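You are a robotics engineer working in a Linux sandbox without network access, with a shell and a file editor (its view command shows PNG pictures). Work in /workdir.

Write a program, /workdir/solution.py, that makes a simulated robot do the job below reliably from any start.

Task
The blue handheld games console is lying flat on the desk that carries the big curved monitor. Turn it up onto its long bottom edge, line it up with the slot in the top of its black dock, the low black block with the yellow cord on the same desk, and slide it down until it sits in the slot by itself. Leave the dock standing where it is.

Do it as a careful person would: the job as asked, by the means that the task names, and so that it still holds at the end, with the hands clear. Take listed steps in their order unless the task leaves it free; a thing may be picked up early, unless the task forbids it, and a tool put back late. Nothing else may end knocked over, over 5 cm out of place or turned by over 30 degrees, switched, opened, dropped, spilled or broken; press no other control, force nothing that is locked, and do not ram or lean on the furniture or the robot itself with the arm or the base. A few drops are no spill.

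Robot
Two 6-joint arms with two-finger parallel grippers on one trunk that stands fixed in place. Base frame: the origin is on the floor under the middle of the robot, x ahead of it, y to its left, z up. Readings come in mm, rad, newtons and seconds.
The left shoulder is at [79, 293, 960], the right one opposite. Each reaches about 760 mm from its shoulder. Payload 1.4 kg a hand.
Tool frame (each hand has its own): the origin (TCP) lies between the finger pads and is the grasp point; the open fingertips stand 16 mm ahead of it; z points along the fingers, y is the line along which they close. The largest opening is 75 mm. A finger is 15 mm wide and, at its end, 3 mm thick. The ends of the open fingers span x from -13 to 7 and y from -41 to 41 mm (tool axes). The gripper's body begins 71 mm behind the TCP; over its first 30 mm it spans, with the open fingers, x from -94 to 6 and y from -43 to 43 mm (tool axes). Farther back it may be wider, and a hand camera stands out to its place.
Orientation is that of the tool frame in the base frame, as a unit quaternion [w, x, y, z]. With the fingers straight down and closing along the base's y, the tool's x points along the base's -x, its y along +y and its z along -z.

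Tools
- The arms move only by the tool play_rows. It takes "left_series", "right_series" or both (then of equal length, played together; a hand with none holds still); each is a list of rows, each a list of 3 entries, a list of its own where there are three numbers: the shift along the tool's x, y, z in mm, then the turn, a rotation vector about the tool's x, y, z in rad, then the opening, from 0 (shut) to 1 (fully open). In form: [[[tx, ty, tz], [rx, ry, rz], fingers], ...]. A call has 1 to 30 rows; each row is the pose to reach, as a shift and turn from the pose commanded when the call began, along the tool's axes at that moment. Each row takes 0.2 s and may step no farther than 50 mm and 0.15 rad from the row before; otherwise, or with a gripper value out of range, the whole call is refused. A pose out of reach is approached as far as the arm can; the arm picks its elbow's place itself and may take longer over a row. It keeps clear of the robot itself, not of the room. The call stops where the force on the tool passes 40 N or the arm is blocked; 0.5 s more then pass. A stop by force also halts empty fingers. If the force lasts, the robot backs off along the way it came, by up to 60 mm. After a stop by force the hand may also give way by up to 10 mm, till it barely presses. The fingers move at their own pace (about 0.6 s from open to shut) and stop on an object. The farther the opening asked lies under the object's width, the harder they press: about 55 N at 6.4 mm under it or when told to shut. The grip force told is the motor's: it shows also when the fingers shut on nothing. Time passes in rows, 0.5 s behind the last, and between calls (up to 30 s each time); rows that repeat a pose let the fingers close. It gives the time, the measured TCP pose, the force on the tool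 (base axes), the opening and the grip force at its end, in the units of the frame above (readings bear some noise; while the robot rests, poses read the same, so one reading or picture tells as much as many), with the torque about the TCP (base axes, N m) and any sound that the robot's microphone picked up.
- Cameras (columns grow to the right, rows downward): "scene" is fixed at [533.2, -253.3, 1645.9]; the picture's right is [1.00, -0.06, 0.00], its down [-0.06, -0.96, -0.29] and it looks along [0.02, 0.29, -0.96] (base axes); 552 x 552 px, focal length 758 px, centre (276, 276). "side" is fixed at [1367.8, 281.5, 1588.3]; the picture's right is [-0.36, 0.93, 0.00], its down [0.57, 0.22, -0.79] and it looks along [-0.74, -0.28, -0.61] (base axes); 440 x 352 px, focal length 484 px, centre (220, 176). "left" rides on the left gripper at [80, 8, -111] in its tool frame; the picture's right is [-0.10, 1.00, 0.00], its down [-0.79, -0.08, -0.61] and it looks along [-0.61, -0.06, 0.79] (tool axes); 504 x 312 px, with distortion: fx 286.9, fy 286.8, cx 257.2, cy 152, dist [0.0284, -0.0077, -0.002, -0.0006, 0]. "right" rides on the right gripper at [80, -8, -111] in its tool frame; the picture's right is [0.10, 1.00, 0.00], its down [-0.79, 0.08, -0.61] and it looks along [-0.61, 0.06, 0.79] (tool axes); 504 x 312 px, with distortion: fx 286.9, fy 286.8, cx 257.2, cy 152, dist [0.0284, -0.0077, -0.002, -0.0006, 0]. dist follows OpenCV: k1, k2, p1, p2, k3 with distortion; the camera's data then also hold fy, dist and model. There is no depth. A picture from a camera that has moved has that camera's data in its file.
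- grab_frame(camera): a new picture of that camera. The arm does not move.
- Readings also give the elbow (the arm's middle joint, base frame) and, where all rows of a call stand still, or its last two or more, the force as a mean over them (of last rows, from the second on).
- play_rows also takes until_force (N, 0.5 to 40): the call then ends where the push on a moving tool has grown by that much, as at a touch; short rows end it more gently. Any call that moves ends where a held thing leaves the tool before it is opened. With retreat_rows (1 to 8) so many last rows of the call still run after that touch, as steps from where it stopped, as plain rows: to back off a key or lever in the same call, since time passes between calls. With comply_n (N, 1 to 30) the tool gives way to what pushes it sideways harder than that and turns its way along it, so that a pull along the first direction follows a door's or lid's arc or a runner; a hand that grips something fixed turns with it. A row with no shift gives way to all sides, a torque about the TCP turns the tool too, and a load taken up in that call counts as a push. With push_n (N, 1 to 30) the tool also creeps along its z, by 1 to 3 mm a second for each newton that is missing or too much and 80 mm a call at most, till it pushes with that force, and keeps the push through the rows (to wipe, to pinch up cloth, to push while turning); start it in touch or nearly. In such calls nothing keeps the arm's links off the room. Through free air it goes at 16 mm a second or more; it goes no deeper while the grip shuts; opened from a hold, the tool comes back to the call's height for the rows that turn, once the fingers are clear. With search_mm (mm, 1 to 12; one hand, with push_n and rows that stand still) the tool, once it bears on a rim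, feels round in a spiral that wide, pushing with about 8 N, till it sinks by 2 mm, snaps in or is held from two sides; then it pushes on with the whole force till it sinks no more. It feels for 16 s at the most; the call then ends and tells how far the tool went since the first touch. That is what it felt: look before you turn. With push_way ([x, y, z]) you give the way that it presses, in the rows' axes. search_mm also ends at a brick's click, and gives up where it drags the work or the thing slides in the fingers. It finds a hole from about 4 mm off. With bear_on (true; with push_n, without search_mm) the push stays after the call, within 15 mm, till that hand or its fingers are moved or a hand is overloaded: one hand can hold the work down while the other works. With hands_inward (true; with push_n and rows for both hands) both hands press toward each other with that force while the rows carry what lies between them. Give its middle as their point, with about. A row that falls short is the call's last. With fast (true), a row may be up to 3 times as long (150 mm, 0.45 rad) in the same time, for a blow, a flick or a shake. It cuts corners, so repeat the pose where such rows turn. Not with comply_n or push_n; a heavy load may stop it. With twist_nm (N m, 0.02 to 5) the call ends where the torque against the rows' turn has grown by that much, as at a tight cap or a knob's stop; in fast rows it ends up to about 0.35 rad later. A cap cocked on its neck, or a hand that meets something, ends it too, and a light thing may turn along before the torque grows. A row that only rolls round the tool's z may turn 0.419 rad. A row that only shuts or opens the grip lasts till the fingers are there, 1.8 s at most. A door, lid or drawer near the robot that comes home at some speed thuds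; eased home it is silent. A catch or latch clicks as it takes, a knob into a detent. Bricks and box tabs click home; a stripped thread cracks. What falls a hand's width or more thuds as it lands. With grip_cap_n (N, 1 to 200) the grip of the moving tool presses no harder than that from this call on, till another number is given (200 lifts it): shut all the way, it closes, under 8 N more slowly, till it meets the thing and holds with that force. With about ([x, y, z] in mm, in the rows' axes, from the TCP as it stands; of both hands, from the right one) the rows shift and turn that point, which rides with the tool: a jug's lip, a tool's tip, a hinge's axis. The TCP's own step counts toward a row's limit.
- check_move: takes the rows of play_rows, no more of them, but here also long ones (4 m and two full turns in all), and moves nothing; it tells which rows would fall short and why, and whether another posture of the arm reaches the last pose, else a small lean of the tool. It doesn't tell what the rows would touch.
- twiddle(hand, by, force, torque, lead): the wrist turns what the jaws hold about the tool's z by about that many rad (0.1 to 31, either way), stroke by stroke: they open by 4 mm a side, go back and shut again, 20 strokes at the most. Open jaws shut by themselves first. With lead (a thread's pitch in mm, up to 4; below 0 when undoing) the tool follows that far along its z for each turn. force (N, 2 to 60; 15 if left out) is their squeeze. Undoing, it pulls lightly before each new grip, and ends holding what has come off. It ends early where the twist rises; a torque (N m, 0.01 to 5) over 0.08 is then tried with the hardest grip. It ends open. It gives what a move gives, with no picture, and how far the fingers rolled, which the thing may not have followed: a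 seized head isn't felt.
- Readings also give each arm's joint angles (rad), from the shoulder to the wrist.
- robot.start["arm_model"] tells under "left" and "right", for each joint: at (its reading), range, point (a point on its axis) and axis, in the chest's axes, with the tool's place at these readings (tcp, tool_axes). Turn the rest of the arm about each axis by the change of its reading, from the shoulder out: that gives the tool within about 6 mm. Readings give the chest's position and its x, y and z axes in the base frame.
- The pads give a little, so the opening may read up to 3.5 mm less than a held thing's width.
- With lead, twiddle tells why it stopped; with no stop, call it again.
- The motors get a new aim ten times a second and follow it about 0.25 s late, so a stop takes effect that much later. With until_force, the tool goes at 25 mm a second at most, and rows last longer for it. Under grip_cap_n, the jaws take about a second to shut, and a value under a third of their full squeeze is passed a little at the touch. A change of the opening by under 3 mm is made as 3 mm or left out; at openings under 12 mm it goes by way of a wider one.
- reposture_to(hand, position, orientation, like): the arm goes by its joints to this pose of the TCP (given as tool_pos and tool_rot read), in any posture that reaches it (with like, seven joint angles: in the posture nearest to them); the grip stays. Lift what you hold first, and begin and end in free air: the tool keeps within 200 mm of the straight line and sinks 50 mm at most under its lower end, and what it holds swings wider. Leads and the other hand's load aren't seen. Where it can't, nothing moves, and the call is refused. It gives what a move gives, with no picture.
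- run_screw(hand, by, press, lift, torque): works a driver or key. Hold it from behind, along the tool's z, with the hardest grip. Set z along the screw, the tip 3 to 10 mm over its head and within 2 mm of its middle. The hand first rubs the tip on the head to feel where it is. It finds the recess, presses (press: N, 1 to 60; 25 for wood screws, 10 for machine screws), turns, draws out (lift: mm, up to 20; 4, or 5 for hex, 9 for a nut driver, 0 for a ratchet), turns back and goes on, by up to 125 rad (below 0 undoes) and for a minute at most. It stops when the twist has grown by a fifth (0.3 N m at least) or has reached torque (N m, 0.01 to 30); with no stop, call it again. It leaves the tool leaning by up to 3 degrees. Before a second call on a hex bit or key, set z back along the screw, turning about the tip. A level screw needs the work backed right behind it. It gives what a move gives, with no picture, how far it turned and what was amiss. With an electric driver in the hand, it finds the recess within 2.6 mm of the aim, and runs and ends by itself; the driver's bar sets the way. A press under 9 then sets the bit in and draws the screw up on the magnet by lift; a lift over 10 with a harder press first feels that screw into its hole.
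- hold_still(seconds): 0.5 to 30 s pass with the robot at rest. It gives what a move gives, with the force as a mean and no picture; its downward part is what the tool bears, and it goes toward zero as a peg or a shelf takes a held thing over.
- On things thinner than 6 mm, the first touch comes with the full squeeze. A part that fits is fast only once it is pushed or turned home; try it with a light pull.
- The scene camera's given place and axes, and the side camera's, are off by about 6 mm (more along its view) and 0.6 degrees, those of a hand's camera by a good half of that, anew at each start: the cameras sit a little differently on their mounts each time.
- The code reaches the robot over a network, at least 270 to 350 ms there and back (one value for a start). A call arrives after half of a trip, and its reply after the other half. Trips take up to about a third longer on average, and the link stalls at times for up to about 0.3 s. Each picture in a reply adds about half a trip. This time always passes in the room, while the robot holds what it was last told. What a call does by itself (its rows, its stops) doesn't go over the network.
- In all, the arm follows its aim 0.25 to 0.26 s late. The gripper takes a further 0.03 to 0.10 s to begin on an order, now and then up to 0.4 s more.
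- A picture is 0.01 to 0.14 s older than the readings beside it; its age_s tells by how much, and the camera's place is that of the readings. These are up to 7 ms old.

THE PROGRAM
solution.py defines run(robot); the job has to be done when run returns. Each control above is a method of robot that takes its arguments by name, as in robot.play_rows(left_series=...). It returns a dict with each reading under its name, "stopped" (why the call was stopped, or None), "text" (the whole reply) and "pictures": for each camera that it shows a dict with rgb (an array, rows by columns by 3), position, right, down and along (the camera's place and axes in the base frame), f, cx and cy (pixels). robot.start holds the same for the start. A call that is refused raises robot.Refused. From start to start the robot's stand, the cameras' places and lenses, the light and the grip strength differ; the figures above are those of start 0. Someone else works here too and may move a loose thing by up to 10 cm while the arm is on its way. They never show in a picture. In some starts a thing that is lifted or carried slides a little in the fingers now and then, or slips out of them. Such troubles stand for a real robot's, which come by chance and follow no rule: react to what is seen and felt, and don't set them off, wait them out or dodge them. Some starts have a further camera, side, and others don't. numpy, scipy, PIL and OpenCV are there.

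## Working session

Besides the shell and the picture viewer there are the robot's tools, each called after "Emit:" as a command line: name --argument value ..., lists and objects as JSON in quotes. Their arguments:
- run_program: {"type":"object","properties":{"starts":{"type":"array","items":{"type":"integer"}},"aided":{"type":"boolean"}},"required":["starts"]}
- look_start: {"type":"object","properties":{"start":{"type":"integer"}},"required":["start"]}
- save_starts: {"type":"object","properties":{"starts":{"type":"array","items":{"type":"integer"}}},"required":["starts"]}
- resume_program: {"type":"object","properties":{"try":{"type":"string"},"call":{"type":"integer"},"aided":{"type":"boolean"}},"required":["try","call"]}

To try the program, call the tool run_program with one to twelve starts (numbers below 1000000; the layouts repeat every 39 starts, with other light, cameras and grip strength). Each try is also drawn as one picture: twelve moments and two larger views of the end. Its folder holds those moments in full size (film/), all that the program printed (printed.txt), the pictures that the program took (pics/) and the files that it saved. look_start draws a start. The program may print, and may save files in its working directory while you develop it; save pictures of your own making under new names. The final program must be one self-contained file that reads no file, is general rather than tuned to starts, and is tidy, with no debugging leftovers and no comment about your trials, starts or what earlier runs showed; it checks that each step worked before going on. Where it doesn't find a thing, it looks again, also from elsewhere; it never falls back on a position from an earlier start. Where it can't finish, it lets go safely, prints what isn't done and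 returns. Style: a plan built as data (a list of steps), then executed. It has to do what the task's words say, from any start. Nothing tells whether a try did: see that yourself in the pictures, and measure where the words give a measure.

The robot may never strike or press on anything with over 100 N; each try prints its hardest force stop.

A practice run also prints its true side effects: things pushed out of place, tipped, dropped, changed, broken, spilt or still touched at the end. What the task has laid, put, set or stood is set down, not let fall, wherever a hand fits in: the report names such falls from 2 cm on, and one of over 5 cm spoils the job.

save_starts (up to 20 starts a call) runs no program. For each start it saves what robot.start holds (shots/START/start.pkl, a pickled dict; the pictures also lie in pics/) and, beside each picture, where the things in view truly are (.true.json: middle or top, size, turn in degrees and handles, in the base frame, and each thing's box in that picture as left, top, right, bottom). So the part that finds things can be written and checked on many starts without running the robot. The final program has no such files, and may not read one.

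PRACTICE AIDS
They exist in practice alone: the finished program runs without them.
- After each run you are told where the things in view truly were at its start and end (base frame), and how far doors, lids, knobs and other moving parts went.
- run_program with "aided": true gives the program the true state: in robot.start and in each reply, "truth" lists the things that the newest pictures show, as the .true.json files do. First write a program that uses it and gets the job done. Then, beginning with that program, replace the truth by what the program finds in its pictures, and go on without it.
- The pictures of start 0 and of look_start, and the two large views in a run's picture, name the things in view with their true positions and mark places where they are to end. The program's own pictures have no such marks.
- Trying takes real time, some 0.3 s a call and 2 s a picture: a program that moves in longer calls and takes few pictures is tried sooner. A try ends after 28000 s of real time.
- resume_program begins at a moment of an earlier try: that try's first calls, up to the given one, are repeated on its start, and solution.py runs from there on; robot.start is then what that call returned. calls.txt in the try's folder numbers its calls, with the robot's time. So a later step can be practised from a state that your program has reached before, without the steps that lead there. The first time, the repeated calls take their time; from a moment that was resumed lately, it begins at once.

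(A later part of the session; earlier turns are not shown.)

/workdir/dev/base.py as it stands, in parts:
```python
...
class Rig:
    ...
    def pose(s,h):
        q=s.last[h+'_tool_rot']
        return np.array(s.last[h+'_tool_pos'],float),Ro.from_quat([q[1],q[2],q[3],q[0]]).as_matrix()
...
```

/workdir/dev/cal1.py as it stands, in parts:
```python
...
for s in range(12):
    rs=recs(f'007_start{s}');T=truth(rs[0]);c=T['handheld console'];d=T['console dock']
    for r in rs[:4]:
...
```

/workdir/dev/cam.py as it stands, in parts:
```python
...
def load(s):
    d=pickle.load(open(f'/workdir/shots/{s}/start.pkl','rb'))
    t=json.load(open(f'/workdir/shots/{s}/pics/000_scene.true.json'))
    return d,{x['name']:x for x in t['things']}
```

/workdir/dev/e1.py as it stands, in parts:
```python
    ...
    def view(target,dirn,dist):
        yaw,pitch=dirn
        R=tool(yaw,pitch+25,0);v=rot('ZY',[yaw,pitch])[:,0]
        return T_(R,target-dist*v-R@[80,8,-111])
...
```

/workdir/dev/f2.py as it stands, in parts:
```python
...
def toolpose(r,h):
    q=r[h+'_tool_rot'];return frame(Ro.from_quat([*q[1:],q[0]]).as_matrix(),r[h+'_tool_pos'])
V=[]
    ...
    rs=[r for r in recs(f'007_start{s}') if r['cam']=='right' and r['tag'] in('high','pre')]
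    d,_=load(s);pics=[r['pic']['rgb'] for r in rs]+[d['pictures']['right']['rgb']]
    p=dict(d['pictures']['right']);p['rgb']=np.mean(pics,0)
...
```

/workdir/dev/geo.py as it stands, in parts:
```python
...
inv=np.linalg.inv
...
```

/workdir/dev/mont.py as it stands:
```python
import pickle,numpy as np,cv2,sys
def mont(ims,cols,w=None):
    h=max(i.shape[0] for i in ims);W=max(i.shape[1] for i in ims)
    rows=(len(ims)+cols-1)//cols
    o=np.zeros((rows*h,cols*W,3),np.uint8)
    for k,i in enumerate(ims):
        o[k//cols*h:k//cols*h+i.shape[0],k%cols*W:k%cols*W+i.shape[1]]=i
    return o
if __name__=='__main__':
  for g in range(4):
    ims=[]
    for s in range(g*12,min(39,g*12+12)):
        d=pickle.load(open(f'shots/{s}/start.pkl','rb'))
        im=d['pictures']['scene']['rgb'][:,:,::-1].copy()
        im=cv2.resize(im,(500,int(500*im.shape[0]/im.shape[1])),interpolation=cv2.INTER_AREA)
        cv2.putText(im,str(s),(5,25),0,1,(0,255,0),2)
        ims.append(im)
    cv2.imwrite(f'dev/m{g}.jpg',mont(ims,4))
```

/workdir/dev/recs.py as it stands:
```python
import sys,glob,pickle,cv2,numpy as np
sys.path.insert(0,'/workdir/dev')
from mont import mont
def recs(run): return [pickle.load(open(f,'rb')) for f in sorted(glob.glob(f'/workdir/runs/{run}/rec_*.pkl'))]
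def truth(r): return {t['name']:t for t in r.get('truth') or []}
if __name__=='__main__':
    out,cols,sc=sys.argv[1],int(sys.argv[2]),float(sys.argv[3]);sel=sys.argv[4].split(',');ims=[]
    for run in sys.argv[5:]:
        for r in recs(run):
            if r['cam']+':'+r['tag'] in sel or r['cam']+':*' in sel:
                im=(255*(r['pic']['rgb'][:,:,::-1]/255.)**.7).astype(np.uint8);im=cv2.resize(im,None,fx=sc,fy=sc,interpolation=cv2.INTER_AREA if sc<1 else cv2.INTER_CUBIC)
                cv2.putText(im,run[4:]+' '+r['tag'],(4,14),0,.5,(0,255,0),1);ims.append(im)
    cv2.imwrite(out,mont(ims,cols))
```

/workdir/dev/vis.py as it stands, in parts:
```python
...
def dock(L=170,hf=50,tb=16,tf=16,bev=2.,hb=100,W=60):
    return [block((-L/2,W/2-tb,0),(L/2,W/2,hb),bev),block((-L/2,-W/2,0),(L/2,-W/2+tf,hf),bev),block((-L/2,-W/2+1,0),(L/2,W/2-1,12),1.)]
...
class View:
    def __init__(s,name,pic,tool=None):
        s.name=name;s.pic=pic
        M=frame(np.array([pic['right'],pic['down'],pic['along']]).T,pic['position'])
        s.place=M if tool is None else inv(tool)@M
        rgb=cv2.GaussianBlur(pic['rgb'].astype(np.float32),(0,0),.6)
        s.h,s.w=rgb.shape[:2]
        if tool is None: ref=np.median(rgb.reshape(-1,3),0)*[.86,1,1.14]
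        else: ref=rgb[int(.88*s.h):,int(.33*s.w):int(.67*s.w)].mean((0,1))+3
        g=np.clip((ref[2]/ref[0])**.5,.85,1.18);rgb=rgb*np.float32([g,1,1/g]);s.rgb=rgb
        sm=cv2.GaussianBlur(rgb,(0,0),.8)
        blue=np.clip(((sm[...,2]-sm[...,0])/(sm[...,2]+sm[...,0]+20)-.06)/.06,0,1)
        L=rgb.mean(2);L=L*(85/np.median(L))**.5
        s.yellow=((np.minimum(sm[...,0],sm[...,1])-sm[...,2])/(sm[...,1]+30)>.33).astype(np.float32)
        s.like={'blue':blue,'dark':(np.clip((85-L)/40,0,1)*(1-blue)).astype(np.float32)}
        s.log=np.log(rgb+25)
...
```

```bash
mkdir -p /workdir/src; cd /workdir/src; cat > p1.py <<'E'
"""Turn the handheld console up onto its bottom edge and seat it in its dock.

Lengths are in mm and angles in degrees. Poses are 4x4 matrices in the base frame.
Console frame: at its middle, x along its length, z through its thickness.
Dock frame: on the desk under its middle, x along the slot, y toward the tall back wall.

The arms are soft and their readings are off, so every move is steered by a running estimate
(Belief) that fits the outlines of console, dock and fingers to the cameras' pictures.
"""
import copy
import functools
import itertools

import cv2
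import numpy as np
from numpy.linalg import inv, norm
from scipy.spatial import ConvexHull
from scipy.spatial.transform import Rotation

DESK = 720.0
LENGTH, WIDTH, THICKNESS = 235.0, 92.0, 18.0
DOCK_LENGTH, DOCK_WIDTH, WALL = 170.0, 60.0, 16.0
BACK_HEIGHT, FRONT_HEIGHT, SLOT_FLOOR = 100.0, 50.0, 12.0
OPENING = 75.0
# Sections of a finger: place along the tool's z, reach of its flank along x, thickness.
FINGER = [(16, -3, 3.5), (0, -17, 6.5), (-11, -23, 8.5), (-28, -46, 15.5), (-43, -66, 22), (-55, -94, 27)]


# ---------------------------------------------------------------- geometry

def frame(R=None, p=(0, 0, 0)):
    M = np.eye(4)
    if R is not None:
        M[:3, :3] = R
    M[:3, 3] = p
    return M


def shift(x, y, z):
    return frame(None, (x, y, z))


def turn(axes, angles):
    return frame(Rotation.from_euler(axes, angles, degrees=True).as_matrix())


def pointing(yaw, pitch, roll):
    """Tool attitude from the fingers' heading and dip; at roll 0 the camera is underneath."""
    return turn('ZYX', [yaw, pitch, roll]) @ turn('y', 90)


def apply(M, points):
    return np.asarray(points, float) @ M[:3, :3].T + M[:3, 3]


def motion(six):
    return frame(Rotation.from_rotvec(np.radians(six[3:])).as_matrix(), six[:3])


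def difference(A, B):
    """The shift and turn, in A's axes, that lead from A to B."""
    D = inv(A) @ B
    return np.r_[D[:3, 3], np.degrees(Rotation.from_matrix(D[:3, :3]).as_rotvec())]


def apart(A, B):
    six = difference(A, B)
    return norm(six[:3]), norm(six[3:])


def adjoint(M):
    """Carries a small shift and turn from frame M into the frame that M is given in."""
    R = M[:3, :3]
    return np.block([[R, np.radians(np.cross(M[:3, 3], R.T).T)], [np.zeros((3, 3)), R]])


def heading(M):
    return np.degrees(np.arctan2(M[1, 0], M[0, 0]))


# ---------------------------------------------------------------- shapes

class Solid:
    """A convex part of a body."""

    def __init__(self, points):
        hull = ConvexHull(np.array(points, float))
        self.points = hull.points[hull.vertices]
        self.planes = np.unique(hull.equations.round(5), axis=0)

    def hides(self, eye, points, margin):
        start = self.planes[:, :3] @ eye + self.planes[:, 3] - margin
        slope = (points - eye) @ self.planes[:, :3].T
        cut = -start / np.where(np.abs(slope) < 1e-9, 1e-9, slope)
        return np.where(slope < 0, cut, 0).max(1) < np.minimum(np.where(slope >= 0, cut, 1).min(1), 1)


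SIGNS = np.array(list(itertools.product((-1, 1), repeat=3)))


def block(low, high, bevel=0.0):
    middle, half = (np.array(high) + low) / 2, (np.array(high) - low) / 2
    return Solid(np.vstack([middle + SIGNS * (half - bevel + bevel * axis) for axis in np.eye(3)]))


def console_shape(corner=41.0, rounding=6.0):
    points = []
    for a, b in itertools.product(np.radians(np.linspace(0, 90, 4)), np.radians(np.linspace(0, 90, 9))):
        radius = corner - rounding * (1 - np.cos(a))
        points.append(SIGNS * [LENGTH / 2 - corner + radius * np.cos(b), WIDTH / 2 - corner + radius * np.sin(b),
                               THICKNESS / 2 - rounding * (1 - np.sin(a))])
    return [Solid(np.vstack(points))]


def dock_shape():
    x, y = DOCK_LENGTH / 2, DOCK_WIDTH / 2
    return [block((-x, y - WALL, 0), (x, y, BACK_HEIGHT), 2), block((-x, -y, 0), (x, WALL - y, FRONT_HEIGHT), 2),
            block((-x, 1 - y, 0), (x, y - 1, SLOT_FLOOR), 1)]


@functools.lru_cache(None)
def finger_shape(gap):
    def section(side, z, flank, thick):
        return [(x, side * (gap / 2 + y), z) for x in (6, flank) for y in (0, thick)]
    return [Solid(section(side, *a) + section(side, *b)) for side in (-1, 1) for a, b in zip(FINGER, FINGER[1:])]


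SHAPES = {'console': console_shape(), 'dock': dock_shape()}
PALM = [block((-94, -68, -90), (8, 68, -53)), block((-85, -40, -260), (-3, 40, -90))]


E
cat > p2.py <<'E'
# ---------------------------------------------------------------- pictures

class View:
    """One picture, with the colour cues that tell the things from their surroundings."""

    def __init__(self, camera, picture):
        self.camera, self.picture = camera, picture
        rgb = cv2.GaussianBlur(picture['rgb'].astype(np.float32), (0, 0), 0.6)
        self.size = np.array(rgb.shape[1::-1])
        self.log = np.log(rgb + 25)
        red, green, blue = np.moveaxis(cv2.GaussianBlur(rgb, (0, 0), 0.8), 2, 0)
        light = (red + green + blue) / 3
        self.yellow = (np.minimum(red, green) - blue) / (green + 30)
        self.black = np.clip((110 - light * np.sqrt(85 / np.median(light))) / 50, 0, 1).astype(np.float32)
        self.blue = (blue - red) / (blue + red + 20) / 0.07
        self.dark = -np.log(light + 25) / 0.35

    def project(self, points):
        pic = self.picture
        x, y = np.moveaxis(points[..., :2] / np.maximum(points[..., 2:], 1), -1, 0)
        if 'dist' in pic:
            k1, k2, p1, p2, _ = pic['dist']
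            r = np.minimum(x * x + y * y, 2)
            gain = 1 + k1 * r + k2 * r * r
            x, y = (x * gain + 2 * p1 * x * y + p2 * (r + 2 * x * x), y * gain + p1 * (r + 2 * y * y) + 2 * p2 * x * y)
        return np.stack([pic['f'] * x + pic['cx'] - 0.5, pic.get('fy', pic['f']) * y + pic['cy'] - 0.5], -1)

    def read(self, image, pixels):
        pixels = pixels.astype(np.float32)
        return cv2.remap(image, pixels[..., 0], pixels[..., 1], cv2.INTER_LINEAR, borderMode=cv2.BORDER_REPLICATE)

    def shows(self, pixels):
        return ((pixels > 3) & (pixels < self.size - 4)).all(-1)

    def contrast(self, name, inner, outer):
        """How much the inner pixels look like the thing and the outer ones unlike it, up to 1."""
        darker = self.read(self.dark, inner) - self.read(self.dark, outer)
        if name == 'console':
            bluer = self.read(self.blue, inner) - self.read(self.blue, outer)
            return np.clip(bluer + 0.3 * np.clip(darker, 0, 1), 0, 1)
        return np.clip(darker, 0, 1) * self.read(self.black, inner) * (self.read(self.yellow, outer) < 0.4)

    def edges(self, name, pixels, normals, reach):
        """Distance along each normal to the thing's edge, and how far that is to be trusted."""
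        steps = np.arange(-reach - 3, reach + 3.1, 0.5)
        line = pixels[:, None] + steps[None, :, None] * normals[:, None]
        colour = self.read(self.log, line)
        slope = norm(colour[:, 7:-5] - colour[:, 5:-7], axis=2)
        score = slope * self.contrast(name, line[:, :-12], line[:, 12:])
        steps, row = steps[6:-6], np.arange(len(pixels))
        best = np.argmax(np.sqrt(score) * np.exp(-0.5 * (steps / reach) ** 2), axis=1)
        near = np.clip(best[:, None] + np.arange(-2, 3), 0, len(steps) - 1)
        weight = slope[row[:, None], near] ** 3 + 1e-9
        trust = np.clip((score[row, best] - 0.03) / 0.1, 0, 1) * (best > 0) * (best < len(steps) - 1)
        return (steps[near] * weight).sum(1) / weight.sum(1), trust

    def silhouette(self, M, solid, spacing):
        """Points of a solid (posed by M in the camera) that lie on its outline, with outward normals."""
        seen = apply(M, solid.points)
        if seen[:, 2].min() < 15:
            return np.zeros((0, 3)), np.zeros((0, 2))
        ring = cv2.convexHull((seen[:, :2] / seen[:, 2:]).astype(np.float32), returnPoints=False)[:, 0]
        ring = np.r_[ring, ring[0]]
        corners = self.project(seen[ring])
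        sides = np.diff(corners, axis=0)
        lengths = norm(sides, axis=1) + 1e-9
        walked = np.r_[0, np.cumsum(lengths)]
        marks = np.arange(spacing / 2, min(walked[-1], 4000), spacing)
        i = np.searchsorted(walked, marks) - 1
        part = ((marks - walked[i]) / lengths[i])[:, None]
        near, far = seen[ring[i], 2:], seen[ring[i + 1], 2:]
        part = part * near / (part * near + (1 - part) * far)
        normals = np.c_[sides[i, 1], -sides[i, 0]] / lengths[i, None]
        normals *= np.sign(((corners[i] - corners[:-1].mean(0)) * normals).sum(1))[:, None]
        return solid.points[ring[i]] * (1 - part) + solid.points[ring[i + 1]] * part, normals


# ---------------------------------------------------------------- estimate

class Belief:
    """Best guess of where cameras, hands and things truly are, with their joint uncertainty."""

    NAMES = ('scene', 'scene lens', 'left', 'left lens', 'right', 'right lens', 'console', 'dock')

    def __init__(self):
        self.pose = {'scene lens': np.eye(4)}
        self.cov = np.eye(6 * len(self.NAMES)) * 1e-6
        self.gap = {}

    def rows(self, name):
        first = 6 * self.NAMES.index(name)
        return slice(first, first + 6)

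    def place(self, name, pose, spread, on=None):
        """Start a pose afresh; with `on`, it shares the error of the pose that it rests on."""
        self.pose[name] = pose
        link = np.eye(len(self.cov))
        link[self.rows(name)] = 0
        if on:
            link[self.rows(name), self.rows(on)] = adjoint(inv(pose) @ self.pose[on])
        self.cov = link @ self.cov @ link.T
        self.loosen([name], pose, spread)

    def loosen(self, names, about, spread):
        """Allow that these poses have moved as one, by about `spread` in the axes of `about`."""
        noise = np.zeros((len(self.cov), 6))
        for name in names:
            noise[self.rows(name)] = adjoint(inv(self.pose[name]) @ about) * spread
        self.cov = self.cov + noise @ noise.T

    def correct(self, change):
        self.pose = {name: pose @ motion(change[self.rows(name)]) for name, pose in self.pose.items()}

    def eye(self, camera):
        return self.pose[camera] @ self.pose[camera + ' lens']

    def shape(self, name):
        return SHAPES[name] if name in SHAPES else finger_shape(round(self.gap[name]))

    def outline(self, view, name, spacing=4.0):
        """The unhidden outline of a body: its points, pixels and outward normals."""
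        to_camera = inv(self.eye(view.camera))
        M = to_camera @ self.pose[name]
        pieces = [view.silhouette(M, solid, spacing) for solid in self.shape(name)]
        points, normals = (np.vstack(column) for column in zip(*pieces))
        piece = np.concatenate([np.full(len(p), k) for k, (p, _) in enumerate(pieces)])
        seen = apply(M, points)
        pixels = view.project(seen)
        free = view.shows(pixels)
        beside = seen + np.pad(normals, ((0, 0), (0, 1))) * seen[:, 2:] * 2.5 / view.picture['f']
        for other in [n for n in ('console', 'dock', 'left', 'right') if n in self.pose]:
            back = inv(to_camera @ self.pose[other])
            solids = self.shape(other) + ([] if other in SHAPES else PALM[:1] if other == view.camera else PALM)
            margin = 0 if other == name else 1.5 if other in SHAPES else 3 if other == view.camera else 8
            # An outline counts only where nothing of a like colour lies behind it either.
            probe = apply(back, beside if name == 'console' and other in SHAPES else 4 * beside)
            for k, solid in enumerate(solids):
                if name == 'dock' and other == 'console':
                    free &= ~solid.hides(back[:3, 3], apply(back, seen), margin)
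                else:
                    free &= ~solid.hides(back[:3, 3], probe, margin) | ((piece == k) & (other == name))
        return points[free], pixels[free], normals[free]

    def sensitivity(self, view, name, points):
        """Pixels moved by each of the points for a small change of each pose."""
        holder, lens = view.camera, view.camera + ' lens'
        M = inv(self.eye(holder)) @ self.pose[name]
        pixels = view.project(apply(M, points))
        local = np.stack([view.project(apply(M @ motion(0.01 * six), points)) - pixels for six in np.eye(6)], -1) / 0.01
        J = np.zeros((len(points), 2, len(self.cov)))
        J[..., self.rows(name)] += local
        J[..., self.rows(holder)] -= local @ adjoint(inv(self.pose[name]) @ self.pose[holder])
        J[..., self.rows(lens)] -= local @ adjoint(inv(M))
        return J

    def search(self, view, names):
        """A few distinct corrections under which the colours fit the outlines well."""
        parts = [(name, *self.outline(view, name, 6.0)) for name in names]
        parts = [(name, pixels, normals, self.sensitivity(view, name, points))
                 for name, points, pixels, normals in parts if len(points)]
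        if not parts:
            return []
        root = np.linalg.cholesky(self.cov + 1e-6 * np.eye(len(self.cov)))
        moves = np.vstack([J for *_, J in parts]).reshape(-1, len(root)) @ root
        _, sizes, ways = np.linalg.svd(moves / np.sqrt(len(moves) / 2), full_matrices=False)
        sizes, ways = sizes[sizes > 0.6], ways[sizes > 0.6]
        if not len(sizes):
            return [np.zeros(len(root))]
        basis = root @ ways.T
        random = np.random.default_rng(0)
        guesses = 1.4 * random.standard_normal((4000, len(sizes)))
        for grain in (4.0, 2.5, 1.5, 1.0, 0.5, 0.0):
            score = -2.0 * np.log1p((guesses ** 2).sum(1) / 2)
            for name, pixels, normals, J in parts:
                moved = pixels + np.tensordot(guesses, J @ basis, (1, 2))
                score += view.contrast(name, moved - 2.5 * normals, moved + 2.5 * normals).sum(1)
            best = []
            while len(best) < (12 if grain > 2 else 3) and np.isfinite(score.max()):
                best.append(guesses[np.argmax(score)])
                score[norm((guesses - best[-1]) * sizes, axis=1) < 4] = -np.inf
            jitter = random.standard_normal((1200 // len(best), len(best), len(sizes))) * np.minimum(grain / sizes, 0.6)
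            guesses = np.vstack([best, (best + jitter).reshape(-1, len(sizes))])
        return [basis @ guess for guess in best]

    def refine(self, view, names, change):
        """Pull the outlines onto the picture's edges. Gives the new belief and each body's (share, count) matched."""
        new = copy.copy(self)
        stiffness = inv(self.cov + 1e-6 * np.eye(len(self.cov)))
        for reach in (4, 3, 3):
            new.pose = self.pose
            new.correct(change)
            found = []
            for name in names:
                points, pixels, normals = new.outline(view, name)
                if len(points):
                    J = (new.sensitivity(view, name, points) * normals[..., None]).sum(1)
                    found.append((np.full(len(J), name), J, *view.edges(name, pixels, normals, reach)))
            if not found:
                return self, {}
            owner, J, distance, trust = (np.concatenate(column) for column in zip(*found))
            wanted = distance + J @ change
            for width in (2.0, 1.5, 1.0, 0.8, 0.8):
                weight = trust / (1 + ((wanted - J @ change) / width) ** 2) ** 2 / 2.0 ** 2
                information = stiffness + J.T @ (J * weight[:, None])
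                change = np.linalg.solve(information, J.T @ (weight * wanted))
        new.pose, new.cov = self.pose, inv(information)
        new.correct(change)
        match = trust * np.exp(-0.5 * (wanted - J @ change) ** 2)
        return new, {name: (match[owner == name].mean(), match[owner == name].sum()) for name in set(owner)}

    def see(self, view, names):
        """Take in a picture. Gives the new belief and the bodies that it was found to show."""
        fits = [self.refine(view, names, change) for change in self.search(view, names)]
        new, match = max(fits, key=lambda fit: sum(count for _, count in fit[1].values()), default=(self, {}))
        good = [name for name in names if name in match and match[name][0] > 0.3 and match[name][1] > 7]
        if len(good) == len(match):
            return new, match
        return self.see(view, good) if good else (self, {})

    def top_view(self, view, image, height, corner, cells, cell):
        """The image as it would look from straight above, on a level plane."""
        x, y = np.meshgrid(*(corner[k] + cell * np.arange(cells[k]) for k in (0, 1)), indexing='ij')
        seen = apply(inv(self.eye(view.camera)), np.stack([x, y, np.full_like(x, height)], -1))
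        pixels = view.project(seen)
        shown = view.shows(pixels) & (seen[..., 2] > 15)
        flat = view.read(image, pixels)
        return np.where(shown, flat, np.median(flat[shown]) if shown.any() else 0).astype(np.float32)

    def spots(self, view, image, height, size, count):
        """The level poses within reach where an oblong of this size stands out most in the image."""
        corner, cell = np.array([300.0, -500.0]), 4.0
        flat = self.top_view(view, image, height, corner, (170, 250), cell)
        x, y = np.meshgrid(*[cell * np.arange(-40, 41)] * 2, indexing='ij')
        yaws, scores = np.arange(-90, 90, 6), []
        for c, s in zip(np.cos(np.radians(yaws)), np.sin(np.radians(yaws))):
            out = np.maximum(np.abs(c * x + s * y) - size[0] / 2, np.abs(c * y - s * x) - size[1] / 2)
            core, rim = out < 0, (out > 8) & (out < 30)
            scores.append(cv2.filter2D(flat, -1, (core / core.sum() - rim / rim.sum()).astype(np.float32)))
        scores, found = np.array(scores), []
        for _ in range(count):
            k, i, j = np.unravel_index(np.argmax(scores), scores.shape)
            found.append(shift(*(corner + cell * np.array([i, j])), DESK) @ turn('z', yaws[k]))
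            scores[:, max(i - 15, 0):i + 16, max(j - 15, 0):j + 16] = -np.inf
        return found

    def find(self, view, name):
        """Look for a thing all over the desk. Gives the new belief, or None."""
        if name == 'console':
            guesses = [spot @ shift(0, 0, THICKNESS / 2)
                       for spot in self.spots(view, view.blue, DESK + THICKNESS, (LENGTH - 15, WIDTH), 2)]
        else:
            guesses = [spot @ turn('z', yaw) for yaw in (0, 180)
                       for spot in self.spots(view, view.black, DESK + FRONT_HEIGHT, (DOCK_LENGTH, DOCK_WIDTH + 15), 4)]
        best, rating = None, 0.5
        for guess in guesses:
            trial = copy.deepcopy(self)
            trial.place(name, guess, [10, 10, 0.5, 0.2, 0.2, 5])
            trial, match = trial.see(view, [name])
            share = match[name][0] if match and match[name][1] > 25 else 0
            if name == 'dock' and share:
                share += 0.2 if trial.shows_cord(view) else -0.2
            if share > rating:
                best, rating = trial, share
        return best

    def sample(self, view, image, name, xs, ys, zs):
        """The image's values at a grid of points in a body's frame."""
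        grid = np.stack(np.meshgrid(xs, ys, zs, indexing='ij'), -1).reshape(len(xs), -1, 3)
        return view.read(image, view.project(apply(inv(self.eye(view.camera)) @ self.pose[name], grid)))

    def shows_cord(self, view):
        """Whether a yellow cord lies behind the dock's tall wall, and not before its low one."""
        along, out = np.arange(-90, 91, 2), np.arange(34, 110, 2)
        behind, before = (self.sample(view, view.yellow, 'dock', along, side * out, [4]) for side in (1, -1))
        level = np.median([behind, before]) + 0.17
        return (behind > level).sum() > 2 * (before > level).sum() + 10


E
cat > /workdir/dev/t1.py <<'E'
import sys;sys.path.insert(0,'/workdir/dev')
from recs import *;from cam import load;import time
exec(open('/workdir/src/p1.py').read()+open('/workdir/src/p2.py').read())
np.set_printoptions(precision=1,suppress=True,linewidth=200)
def toolpose(r,h):
    q=r[h+'_tool_rot'];return frame(Rotation.from_quat([*q[1:],q[0]]).as_matrix(),r[h+'_tool_pos'])
def campose(p): return frame(np.array([p['right'],p['down'],p['along']]).T,p['position'])
def draw(b,view,names,sc=2):
    im=cv2.resize((255*(view.picture['rgb'][:,:,::-1]/255.)**.65).astype(np.uint8),None,fx=sc,fy=sc,interpolation=cv2.INTER_CUBIC)
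    for n in names:
        if n not in b.pose: continue
        X,uv,N=b.outline(view,n)
        if not len(X): continue
        t,w=view.edges(n,uv,N,3)
        for a,tt,ww in zip(uv,t,w):
            cv2.circle(im,tuple(((a+.5)*sc-.5).round().astype(int).tolist()),1,(0,255,0) if ww>.3 and abs(tt)<1 else (0,255,255) if ww>.3 else (0,0,255),-1)
    return im
def init(d):
    b=Belief();b.place('scene',campose(d['pictures']['scene']),[5,5,9,.5,.5,.5])
    for h in('left','right'):
        b.place(h,toolpose(d,h),[7,7,7,2.5,2.5,2.5]);b.place(h+' lens',inv(toolpose(d,h))@campose(d['pictures'][h]),[3,3,4,.3,.3,.3]);b.gap[h]=75
    return b
def fm(m): return {k:(round(float(a),2),int(c)) for k,(a,c) in m.items()}
if __name__=='__main__':
  ims=[]
  for s in range(39):
    d,T=load(s);b=init(d);v=View('scene',d['pictures']['scene']);t=time.time();out=[]
    for n,tn in(('console','handheld console'),('dock','console dock')):
        b2=b.find(v,n)
        if b2 is None: out.append('NONE');continue
        b=b2;c=T.get(tn,{'centre':[0,0],'yaw':0});out.append((b.pose[n][:2,3]-c['centre'][:2],round(heading(b.pose[n])-c['yaw'],1),fm(b.see(v,[n])[1])))
    print(s,out,round(time.time()-t,1))
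E
cd /workdir/dev; python t1.py
```

```text
0 [(array([3.5, 9.2]), np.float64(0.4), {np.str_('console'): (0.95, 117)}), (array([228.6, 225.6]), np.float64(-142.2), {np.str_('dock'): (0.46, 55)})] 1.0
1 [(array([-15. ,  -6.1]), np.float64(-0.1), {np.str_('console'): (0.87, 61)}), (array([-17.7, -13.1]), np.float64(0.2), {np.str_('dock'): (0.79, 72)})] 0.8
2 [(array([22.8,  0. ]), np.float64(-0.5), {np.str_('console'): (0.89, 57)}), (array([17.8, -0.6]), np.float64(-0.4), {np.str_('dock'): (0.93, 84)})] 0.7
3 [(array([-7.5,  7.1]), np.float64(0.3), {np.str_('console'): (0.84, 48)}), 'NONE'] 0.7
4 [(array([0.1, 6.6]), np.float64(-0.0), {np.str_('console'): (0.97, 109)}), (array([160. , 140.7]), np.float64(43.1), {np.str_('dock'): (0.45, 56)})] 0.9
5 [(array([-11.2,  -7.3]), np.float64(0.6), {np.str_('console'): (0.8, 59)}), (array([-14.2,  -5.2]), np.float64(0.1), {np.str_('dock'): (0.92, 92)})] 0.8
6 [(array([3., 2.]), np.float64(0.3), {np.str_('console'): (0.91, 76)}), (array([2.9, 2.2]), np.float64(-0.3), {np.str_('dock'): (0.86, 98)})] 0.8
7 [(array([-1.6, -7.5]), np.float64(0.0), {np.str_('console'): (0.95, 96)}), (array([-10.9, -11.8]), np.float64(0.7), {np.str_('dock'): (0.72, 92)})] 0.8
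8 [(array([ 4.7, -1. ]), np.float64(0.3), {np.str_('console'): (0.9, 101)}), (array([203.4, 210.9]), np.float64(41.0), {np.str_('dock'): (0.58, 53)})] 0.9
9 [(array([-1.6,  2.7]), np.float64(-0.5), {np.str_('console'): (0.84, 57)}), (array([-6.4, -3. ]), np.float64(-0.1), {np.str_('dock'): (0.82, 69)})] 0.7
10 [(array([  2.3, -13. ]), np.float64(0.3), {np.str_('console'): (0.95, 99)}), (array([ -5.3, -18.6]), np.float64(0.5), {np.str_('dock'): (0.61, 80)})] 0.9
11 [(array([ 0.9, -4.5]), np.float64(0.0), {np.str_('console'): (0.89, 55)}), (array([-4.4, -6.7]), np.float64(0.1), {np.str_('dock'): (0.91, 79)})] 0.7
12 [(array([-0.9,  2.7]), np.float64(0.0), {np.str_('console'): (0.93, 105)}), (array([-4.1, -0.1]), np.float64(0.1), {np.str_('dock'): (0.63, 88)})] 0.8
13 [(array([-3.5,  4.8]), np.float64(0.7), {np.str_('console'): (0.94, 105)}), (array([-9.2, -0.2]), np.float64(0.6), {np.str_('dock'): (0.69, 101)})] 0.8
14 [(array([25.6, -0.5]), np.float64(-0.2), {np.str_('console'): (0.95, 105)}), (array([22.4, -2.5]), np.float64(0.1), {np.str_('dock'): (0.75, 100)})] 0.8
15 [(array([-2.4, -8.2]), np.float64(-0.4), {np.str_('console'): (0.86, 98)}), (array([  1.7, -12.2]), np.float64(-0.6), {np.str_('dock'): (0.52, 79)})] 1.0
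16 [(array([-13.1,  13.7]), np.float64(0.5), {np.str_('console'): (0.82, 54)}), (array([-22.3,   8.2]), np.float64(0.9), {np.str_('dock'): (0.76, 72)})] 0.8
17 [(array([-2.6,  5.7]), np.float64(0.2), {np.str_('console'): (0.93, 98)}), (array([-4.6,  3.8]), np.float64(0.2), {np.str_('dock'): (0.74, 96)})] 0.8
18 [(array([30.3, -7.5]), np.float64(-0.1), {np.str_('console'): (0.88, 60)}), (array([ 22.8, -10. ]), np.float64(0.4), {np.str_('dock'): (0.78, 73)})] 0.8
19 [(array([ 0.2, -4.2]), np.float64(0.1), {np.str_('console'): (0.93, 65)}), (array([-1.6, -4. ]), np.float64(-0.1), {np.str_('dock'): (0.83, 78)})] 0.8
20 [(array([3.3, 6.3]), np.float64(0.8), {np.str_('console'): (0.96, 102)}), (array([-5.6,  2.5]), np.float64(1.4), {np.str_('dock'): (0.76, 98)})] 1.0
21 [(array([-19.9, -12.7]), np.float64(-0.3), {np.str_('console'): (0.82, 91)}), (array([-14.7, -15.2]), np.float64(-0.6), {np.str_('dock'): (0.57, 83)})] 1.0
22 [(array([ 2. , 23.8]), np.float64(0.8), {np.str_('console'): (0.9, 66)}), (array([-1.6, 21.4]), np.float64(0.6), {np.str_('dock'): (0.9, 86)})] 0.8
23 [(array([7.4, 0.9]), np.float64(0.1), {np.str_('console'): (0.92, 91)}), (array([-0.6, -3.8]), np.float64(0.6), {np.str_('dock'): (0.7, 82)})] 0.7
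24 [(array([ -7.5, -15.1]), np.float64(0.5), {np.str_('console'): (0.75, 84)}), (array([ -5.7, -17.7]), np.float64(0.2), {np.str_('dock'): (0.52, 76)})] 1.0
25 [(array([15.2, -6.4]), np.float64(-0.9), {np.str_('console'): (0.88, 51)}), (array([ 9.3, -8.1]), np.float64(-0.4), {np.str_('dock'): (0.8, 77)})] 0.7
26 [(array([1.4, 7.8]), np.float64(0.1), {np.str_('console'): (0.95, 105)}), (array([-3.4,  6.4]), np.float64(0.3), {np.str_('dock'): (0.85, 112)})] 1.0
27 [(array([4.5, 4.6]), np.float64(0.1), {np.str_('console'): (0.93, 115)}), (array([1.8, 2. ]), np.float64(0.2), {np.str_('dock'): (0.57, 85)})] 0.8
28 [(array([ 8.6, -4. ]), np.float64(0.3), {np.str_('console'): (0.94, 104)}), (array([ 1.2, -5.8]), np.float64(0.6), {np.str_('dock'): (0.83, 109)})] 0.8
29 [(array([31.5, -9. ]), np.float64(0.4), {np.str_('console'): (0.88, 60)}), (array([27.3, -8. ]), np.float64(-0.1), {np.str_('dock'): (0.82, 75)})] 0.8
30 [(array([ 6.8, -5. ]), np.float64(-0.7), {np.str_('console'): (0.89, 57)}), 'NONE'] 0.6
31 [(array([ 3.2, -3.9]), np.float64(-0.5), {np.str_('console'): (0.94, 84)}), (array([ 2.6, -3. ]), np.float64(-0.6), {np.str_('dock'): (0.78, 86)})] 0.8
32 [(array([ 30.7, -11.1]), np.float64(0.5), {np.str_('console'): (0.91, 102)}), (array([ 27.9, -11.9]), np.float64(1.4), {np.str_('dock'): (0.58, 99)})] 0.9
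33 [(array([-35. ,   3.3]), np.float64(-0.2), {np.str_('console'): (0.79, 92)}), (array([-29.1,   1.6]), np.float64(-0.6), {np.str_('dock'): (0.56, 84)})] 1.0
34 [(array([ 9.9, -9.9]), np.float64(0.2), {np.str_('console'): (0.93, 74)}), (array([  4.2, -14.6]), np.float64(0.3), {np.str_('dock'): (0.67, 97)})] 0.8
35 [(array([ 4.7, -8.4]), np.float64(-0.2), {np.str_('console'): (0.86, 59)}), (array([ -0.5, -11.9]), np.float64(-0.0), {np.str_('dock'): (0.88, 87)})] 0.7
36 [(array([-26.6,   4.9]), np.float64(0.5), {np.str_('console'): (0.83, 95)}), (array([-15.8, -14. ]), np.float64(-0.0), {np.str_('dock'): (0.48, 75)})] 0.9
37 [(array([-9.3,  6.3]), np.float64(1.0), {np.str_('console'): (0.87, 63)}), (array([-13.,   8.]), np.float64(-1.0), {np.str_('dock'): (0.55, 57)})] 0.7
38 [(array([-5.4, -0.9]), np.float64(1.1), {np.str_('console'): (0.54, 61)}), (array([  0.3, -20.2]), np.float64(0.5), {np.str_('dock'): (0.49, 76)})] 1.0
```

```bash
cd /workdir/dev; cat > t2.py <<'E'
from t1 import *
ims=[]
for s in (0,3,4,8,30,15,24,36,38,33,21,37):
    d,T=load(s);b=init(d);v=View('scene',d['pictures']['scene'])
    for n in('console','dock'):
        b=b.find(v,n) or b
    im=draw(b,v,['console','dock'],3);c=T.get('console dock',{'centre':[620,130,770]})['centre'];uv=(v.project(apply(inv(b.eye('scene')),np.array([c[0]+60,c[1]-20,770.])))*3).astype(int)
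    im=cv2.copyMakeBorder(im,400,400,400,400,cv2.BORDER_CONSTANT);im=im[uv[1]+100:uv[1]+700,uv[0]+100:uv[0]+700].copy();cv2.putText(im,str(s),(4,20),0,.7,(0,255,0),2);ims.append(cv2.resize(im,(480,480),interpolation=cv2.INTER_AREA))
cv2.imwrite('a.jpg',mont(ims,4))
E
python t2.py
```

```text
(no output)
```

View /workdir/dev/a.jpg

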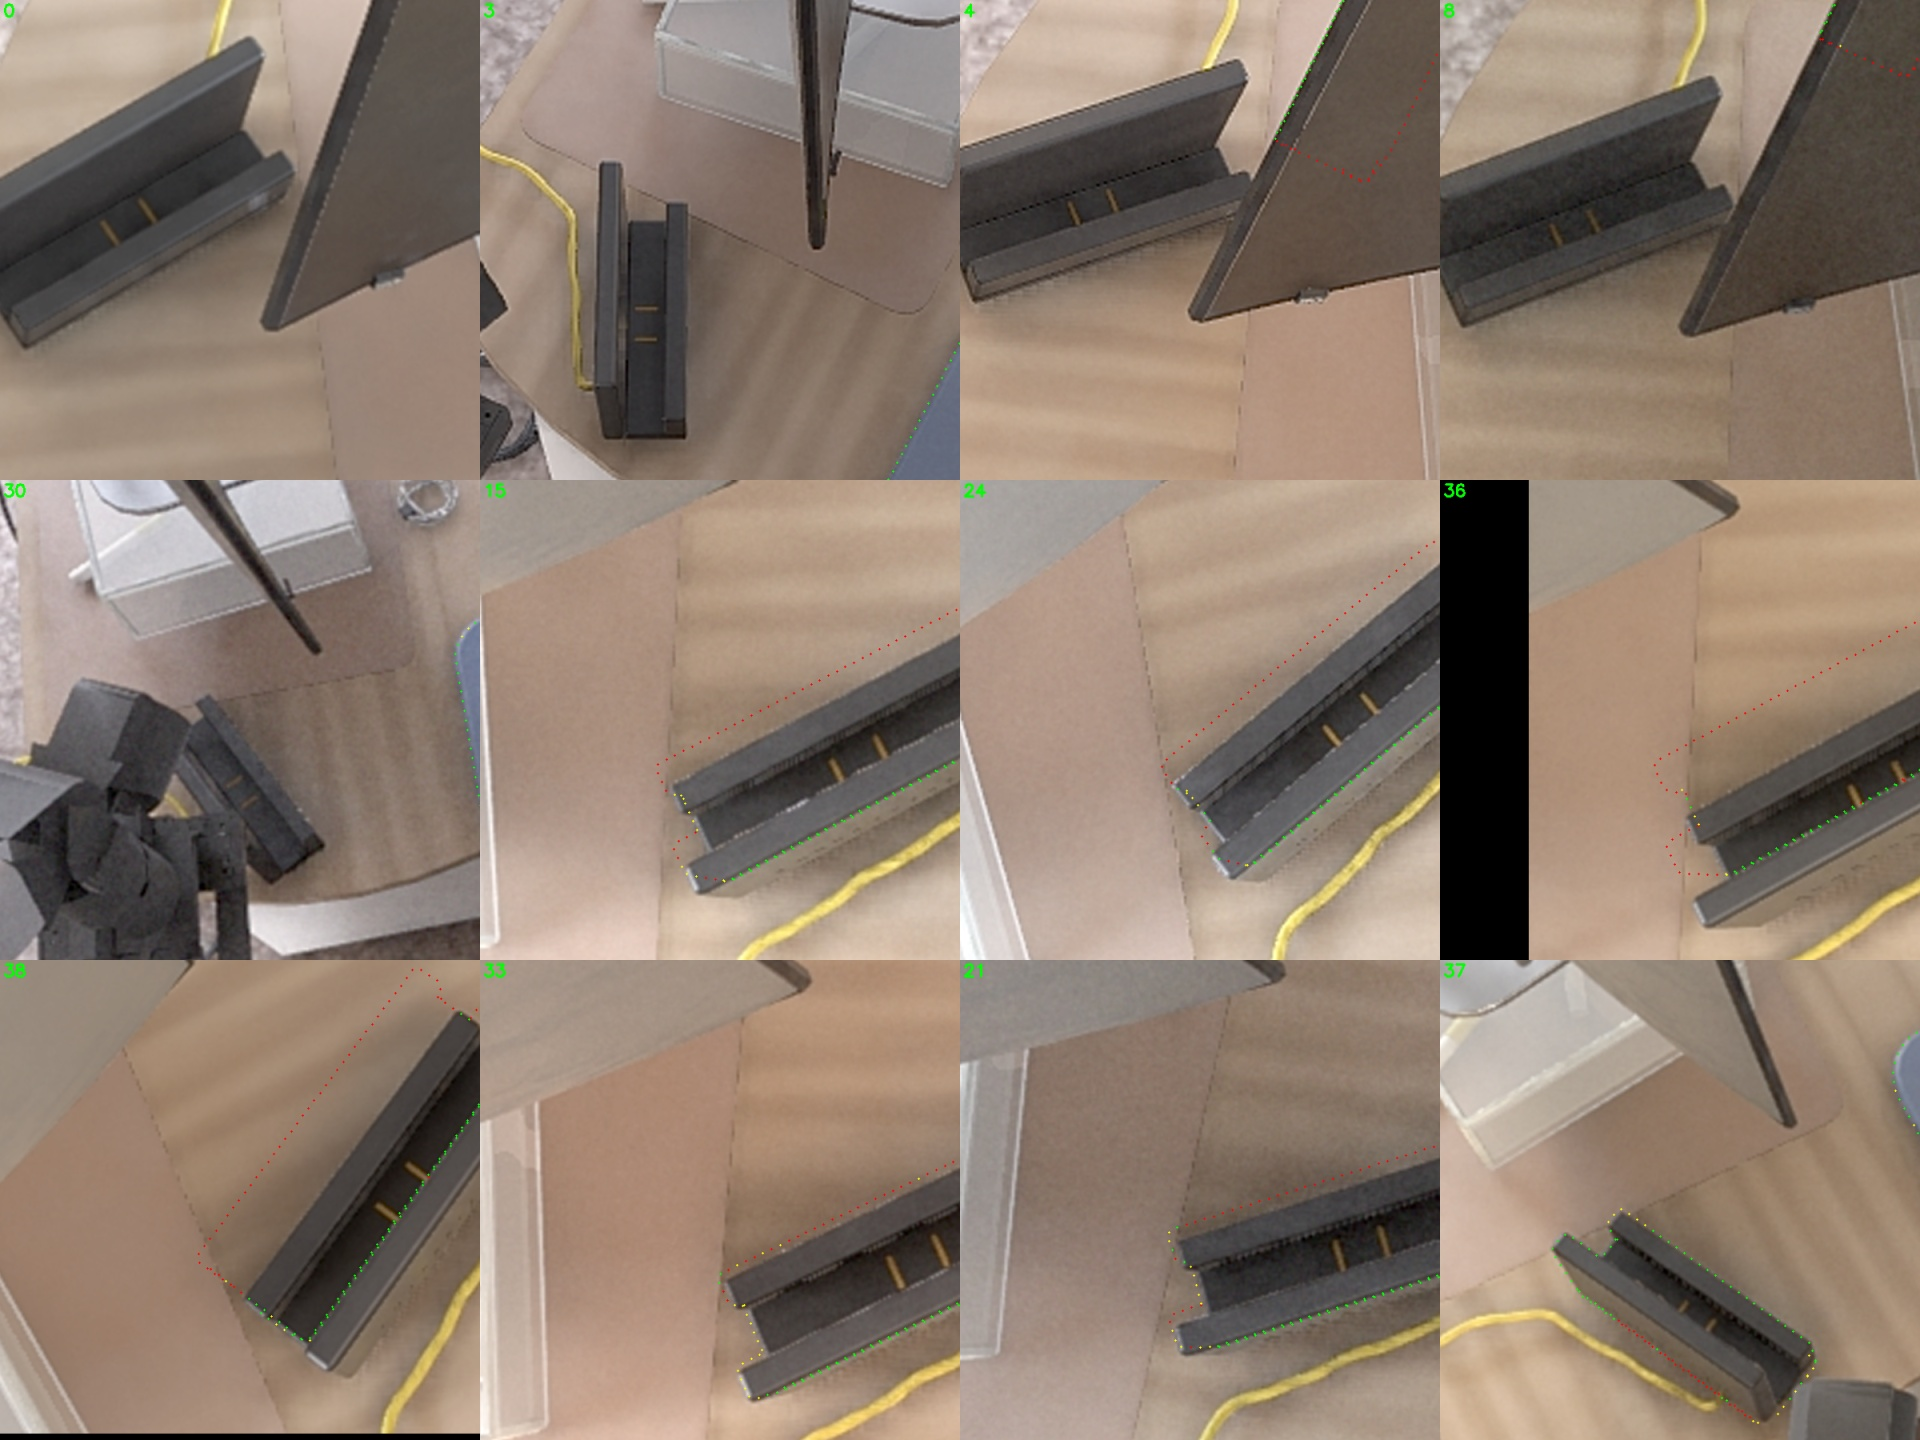

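```bash
cd /workdir/dev; python - <<'E'
p='/workdir/src/p2.py';s=open(p).read()
old=s[s.index("            out = np.maximum(np.abs(c * x"):s.index("        scores, found = np.array(scores), []")]
new='''            along, across = (c * x + s * y), (c * y - s * x)
            inside = np.abs(along) < size[0] / 2, np.abs(across) < size[1] / 2
            zones = [inside[0] & inside[1]]
            zones += [inside[1] & (np.abs(side * along - size[0] / 2 - 22) < 12) for side in (-1, 1)]
            zones += [inside[0] & (np.abs(side * across - size[1] / 2 - 22) < 12) for side in (-1, 1)]
            core, *rims = (cv2.filter2D(flat, -1, (zone / zone.sum()).astype(np.float32)) for zone in zones)
            scores.append(core - np.mean(np.sort(rims, axis=0)[2:], axis=0))
'''
s=s.replace(old,new).replace("(DOCK_LENGTH, DOCK_WIDTH + 15), 4)]","(DOCK_LENGTH, DOCK_WIDTH), 3)]").replace("for name in set(owner)}","for name in names if name in owner}")
s=s.replace("            if share > rating:","            DBG and print('   ',name,guess[:2,3],heading(guess).round(),match,name=='dock' and trial.shows_cord(view))\n            if share > rating:")
open(p,'w').write(s)
E
sed -i 's/^np.set_printoptions/DBG=False\nnp.set_printoptions/' t1.py; python t1.py | sed 's/np.float64//g; s/array//g' | cut -c1-150; cat > t3.py <<'E'
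import t1
from t1 import *
t1.DBG=True
for s in (3,15):
    d,T=load(s);b=init(d);v=View('scene',d['pictures']['scene']);print(T['console dock']['centre'])
    b=b.find(v,'console');b.find(v,'dock')
E
python t3.py
```

```text
0 [(([3.5, 9.2]), (0.4), {'console': (0.95, 117)}), (([-0.8,  8. ]), (-179.5), {'dock': (0.71, 103)})] 1.8
1 [(([-15. ,  -6.1]), (-0.1), {'console': (0.87, 61)}), (([-18. , -12.8]), (0.4), {'dock': (0.79, 72)})] 1.7
2 [(([-11.9,   0.1]), (-0.2), {'console': (0.86, 56)}), (([-13.3,  -3.5]), (-0.4), {'dock': (0.92, 83)})] 1.7
3 [(([-2. , 11.7]), (-0.4), {'console': (0.85, 50)}), 'NONE'] 1.7
4 [(([0.1, 6.6]), (-0.0), {'console': (0.97, 109)}), (([-0.3,  6.9]), (0.2), {'dock': (0.76, 104)})] 1.8
5 [(([-11.2,  -7.3]), (0.6), {'console': (0.8, 59)}), (([-15.8,  -7.8]), (0.2), {'dock': (0.91, 92)})] 1.8
6 [(([3., 2.]), (0.3), {'console': (0.91, 76)}), (([2.9, 2.2]), (-0.3), {'dock': (0.86, 98)})] 1.8
7 [(([-1.6, -7.5]), (0.0), {'console': (0.95, 96)}), 'NONE'] 1.7
8 [(([ 4.7, -1. ]), (0.3), {'console': (0.9, 101)}), (([ 3.1, -0.9]), (0.7), {'dock': (0.79, 106)})] 1.8
9 [(([-3.7,  2.6]), (-0.5), {'console': (0.84, 57)}), (([-7.7, -4.5]), (-0.2), {'dock': (0.81, 68)})] 1.7
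10 [(([ -1.6, -13.1]), (0.3), {'console': (0.95, 99)}), (([ -7.4, -19.1]), (0.2), {'dock': (0.61, 79)})] 1.7
11 [(([ 0.9, -4.5]), (0.0), {'console': (0.89, 55)}), (([-4. , -7.3]), (-0.1), {'dock': (0.91, 79)})] 1.7
12 [(([-0.9,  2.7]), (0.0), {'console': (0.93, 105)}), (([-3.7,  0.9]), (0.0), {'dock': (0.64, 89)})] 1.8
13 [(([-3.5,  4.8]), (0.7), {'console': (0.94, 105)}), (([-8.3, -2.3]), (0.3), {'dock': (0.69, 102)})] 1.7
14 [(([-7. , -0.3]), (-0.2), {'console': (0.95, 105)}), 'NONE'] 1.8
15 [(([ -2.4, -10.1]), (-0.4), {'console': (0.86, 98)}), (([  2.5, -13.2]), (-0.3), {'dock': (0.52, 79)})] 1.9
16 [(([-13.1,  13.7]), (0.5), {'console': (0.82, 54)}), (([-17.5,   7.8]), (0.6), {'dock': (0.77, 73)})] 1.7
17 [(([-0.6,  5.7]), (0.2), {'console': (0.93, 97)}), (([-4.4,  2.1]), (0.1), {'dock': (0.72, 94)})] 1.8
18 [(([-3.6, -7.5]), (-0.0), {'console': (0.88, 61)}), (([ -9.5, -13.2]), (-0.0), {'dock': (0.76, 71)})] 1.7
19 [(([ 0.2, -4.2]), (0.1), {'console': (0.93, 65)}), (([-1.7, -5.4]), (-0.1), {'dock': (0.83, 78)})] 1.6
20 [(([3.3, 6.3]), (0.8), {'console': (0.96, 102)}), (([-3.6,  1.8]), (1.2), {'dock': (0.77, 98)})] 1.8
21 [(([ 12.8, -12.3]), (-0.3), {'console': (0.8, 89)}), (([ 14.7, -15.9]), (-0.3), {'dock': (0.56, 81)})] 1.8
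22 [(([ 2. , 23.8]), (0.8), {'console': (0.9, 66)}), (([-3.6, 18.4]), (0.8), {'dock': (0.9, 86)})] 1.7
23 [(([7.4, 0.9]), (0.1), {'console': (0.92, 91)}), 'NONE'] 1.6
24 [(([ -7.5, -15.1]), (0.5), {'console': (0.75, 84)}), (([ -3., -17.]), (0.3), {'dock': (0.52, 77)})] 1.9
25 [(([15.2, -6.4]), (-0.9), {'console': (0.88, 51)}), (([11.2, -7.1]), (-0.7), {'dock': (0.8, 77)})] 1.6
26 [(([3.3, 7.8]), (0.1), {'console': (0.95, 105)}), (([1. , 7.3]), (0.1), {'dock': (0.85, 112)})] 1.8
27 [(([6.4, 4.6]), (0.2), {'console': (0.93, 115)}), (([3.3, 0.6]), (-0.0), {'dock': (0.56, 85)})] 1.9
28 [(([ 8.6, -4. ]), (0.3), {'console': (0.94, 104)}), (([ 4.6, -5.1]), (0.4), {'dock': (0.82, 109)})] 1.8
29 [(([-2.5, -9.2]), (0.2), {'console': (0.87, 60)}), (([ -4.4, -12.4]), (0.5), {'dock': (0.77, 70)})] 1.7
30 [(([ 4.5, -7.1]), (-0.7), {'console': (0.88, 56)}), 'NONE'] 1.6
31 [(([ 3.2, -3.9]), (-0.5), {'console': (0.94, 84)}), (([-2. ,  2.6]), (0.5), {'dock': (0.77, 85)})] 1.7
32 [(([ -0.6, -13.1]), (0.4), {'console': (0.9, 101)}), (([ -0.7, -12.8]), (0.7), {'dock': (0.67, 93)})] 1.9
33 [(([-3.9,  3.6]), (-0.3), {'console': (0.81, 94)}), (([-0.4,  1.8]), (-0.3), {'dock': (0.56, 86)})] 1.9
34 [(([  6.6, -11. ]), (0.5), {'console': (0.92, 71)}), (([  0.4, -15.4]), (0.4), {'dock': (0.67, 96)})] 1.8
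35 [(([ 4.7, -8.4]), (-0.2), {'console': (0.86, 59)}), (([  0.1, -12.5]), (-0.2), {'dock': (0.88, 87)})] 1.7
36 [(([4.7, 6. ]), (0.5), {'console': (0.83, 94)}), (([ 13.1, -12. ]), (0.3), {'dock': (0.47, 73)})] 1.9
37 [(([-9.3,  6.3]), (1.0), {'console': (0.87, 63)}), (([-14.6,   5.1]), (-1.7), {'dock': (0.54, 54)})] 1.8
38 [(([-5.4, -3.1]), (1.0), {'console': (0.54, 62)}), (([  1.8, -21.3]), (0.5), {'dock': (0.49, 76)})] 2.0
[628.0, 135.0, 770.0]
    console [ 640. -100.] -18.0 {'console': (np.float64(0.8287474901603508), np.float64(48.8961019194607))} False
    console [ 708. -136.] -48.0 {} False
    dock [976. 172.] 0.0 {'dock': (np.float64(0.3609637876284452), np.float64(37.90119770098675))} False
    dock [912. 144.] 42.0 {'dock': (np.float64(0.4188951746808374), np.float64(43.98399334148793))} False
    dock [528. 248.] 54.0 {} False
    dock [976. 172.] 180.0 {'dock': (np.float64(0.36694973324203795), np.float64(38.162772257171945))} False
    dock [912. 144.] -138.0 {'dock': (np.float64(0.4117658422448703), np.float64(43.23541343571138))} False
    dock [528. 248.] -126.0 {} False
[628.0, 135.0, 770.0]
    console [ 636. -124.] 0.0 {'console': (np.float64(0.8702822646018679), np.float64(99.21217816461294))} False
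    console [716. -88.] 48.0 {} False
    dock [628. 132.] 30.0 {'dock': (np.float64(0.5294269451349768), np.float64(80.47289566051647))} True
    dock [ 796. -292.] -66.0 {'dock': (np.float64(0.30529621943517504), np.float64(46.71032157358178))} False
    dock [416. 112.] -6.0 {} False
    dock [628. 132.] -150.0 {'dock': (np.float64(0.5157914702121158), np.float64(80.97926082330218))} False
    dock [ 796. -292.] 114.0 {} False
    dock [416. 112.] 174.0 {} False
```

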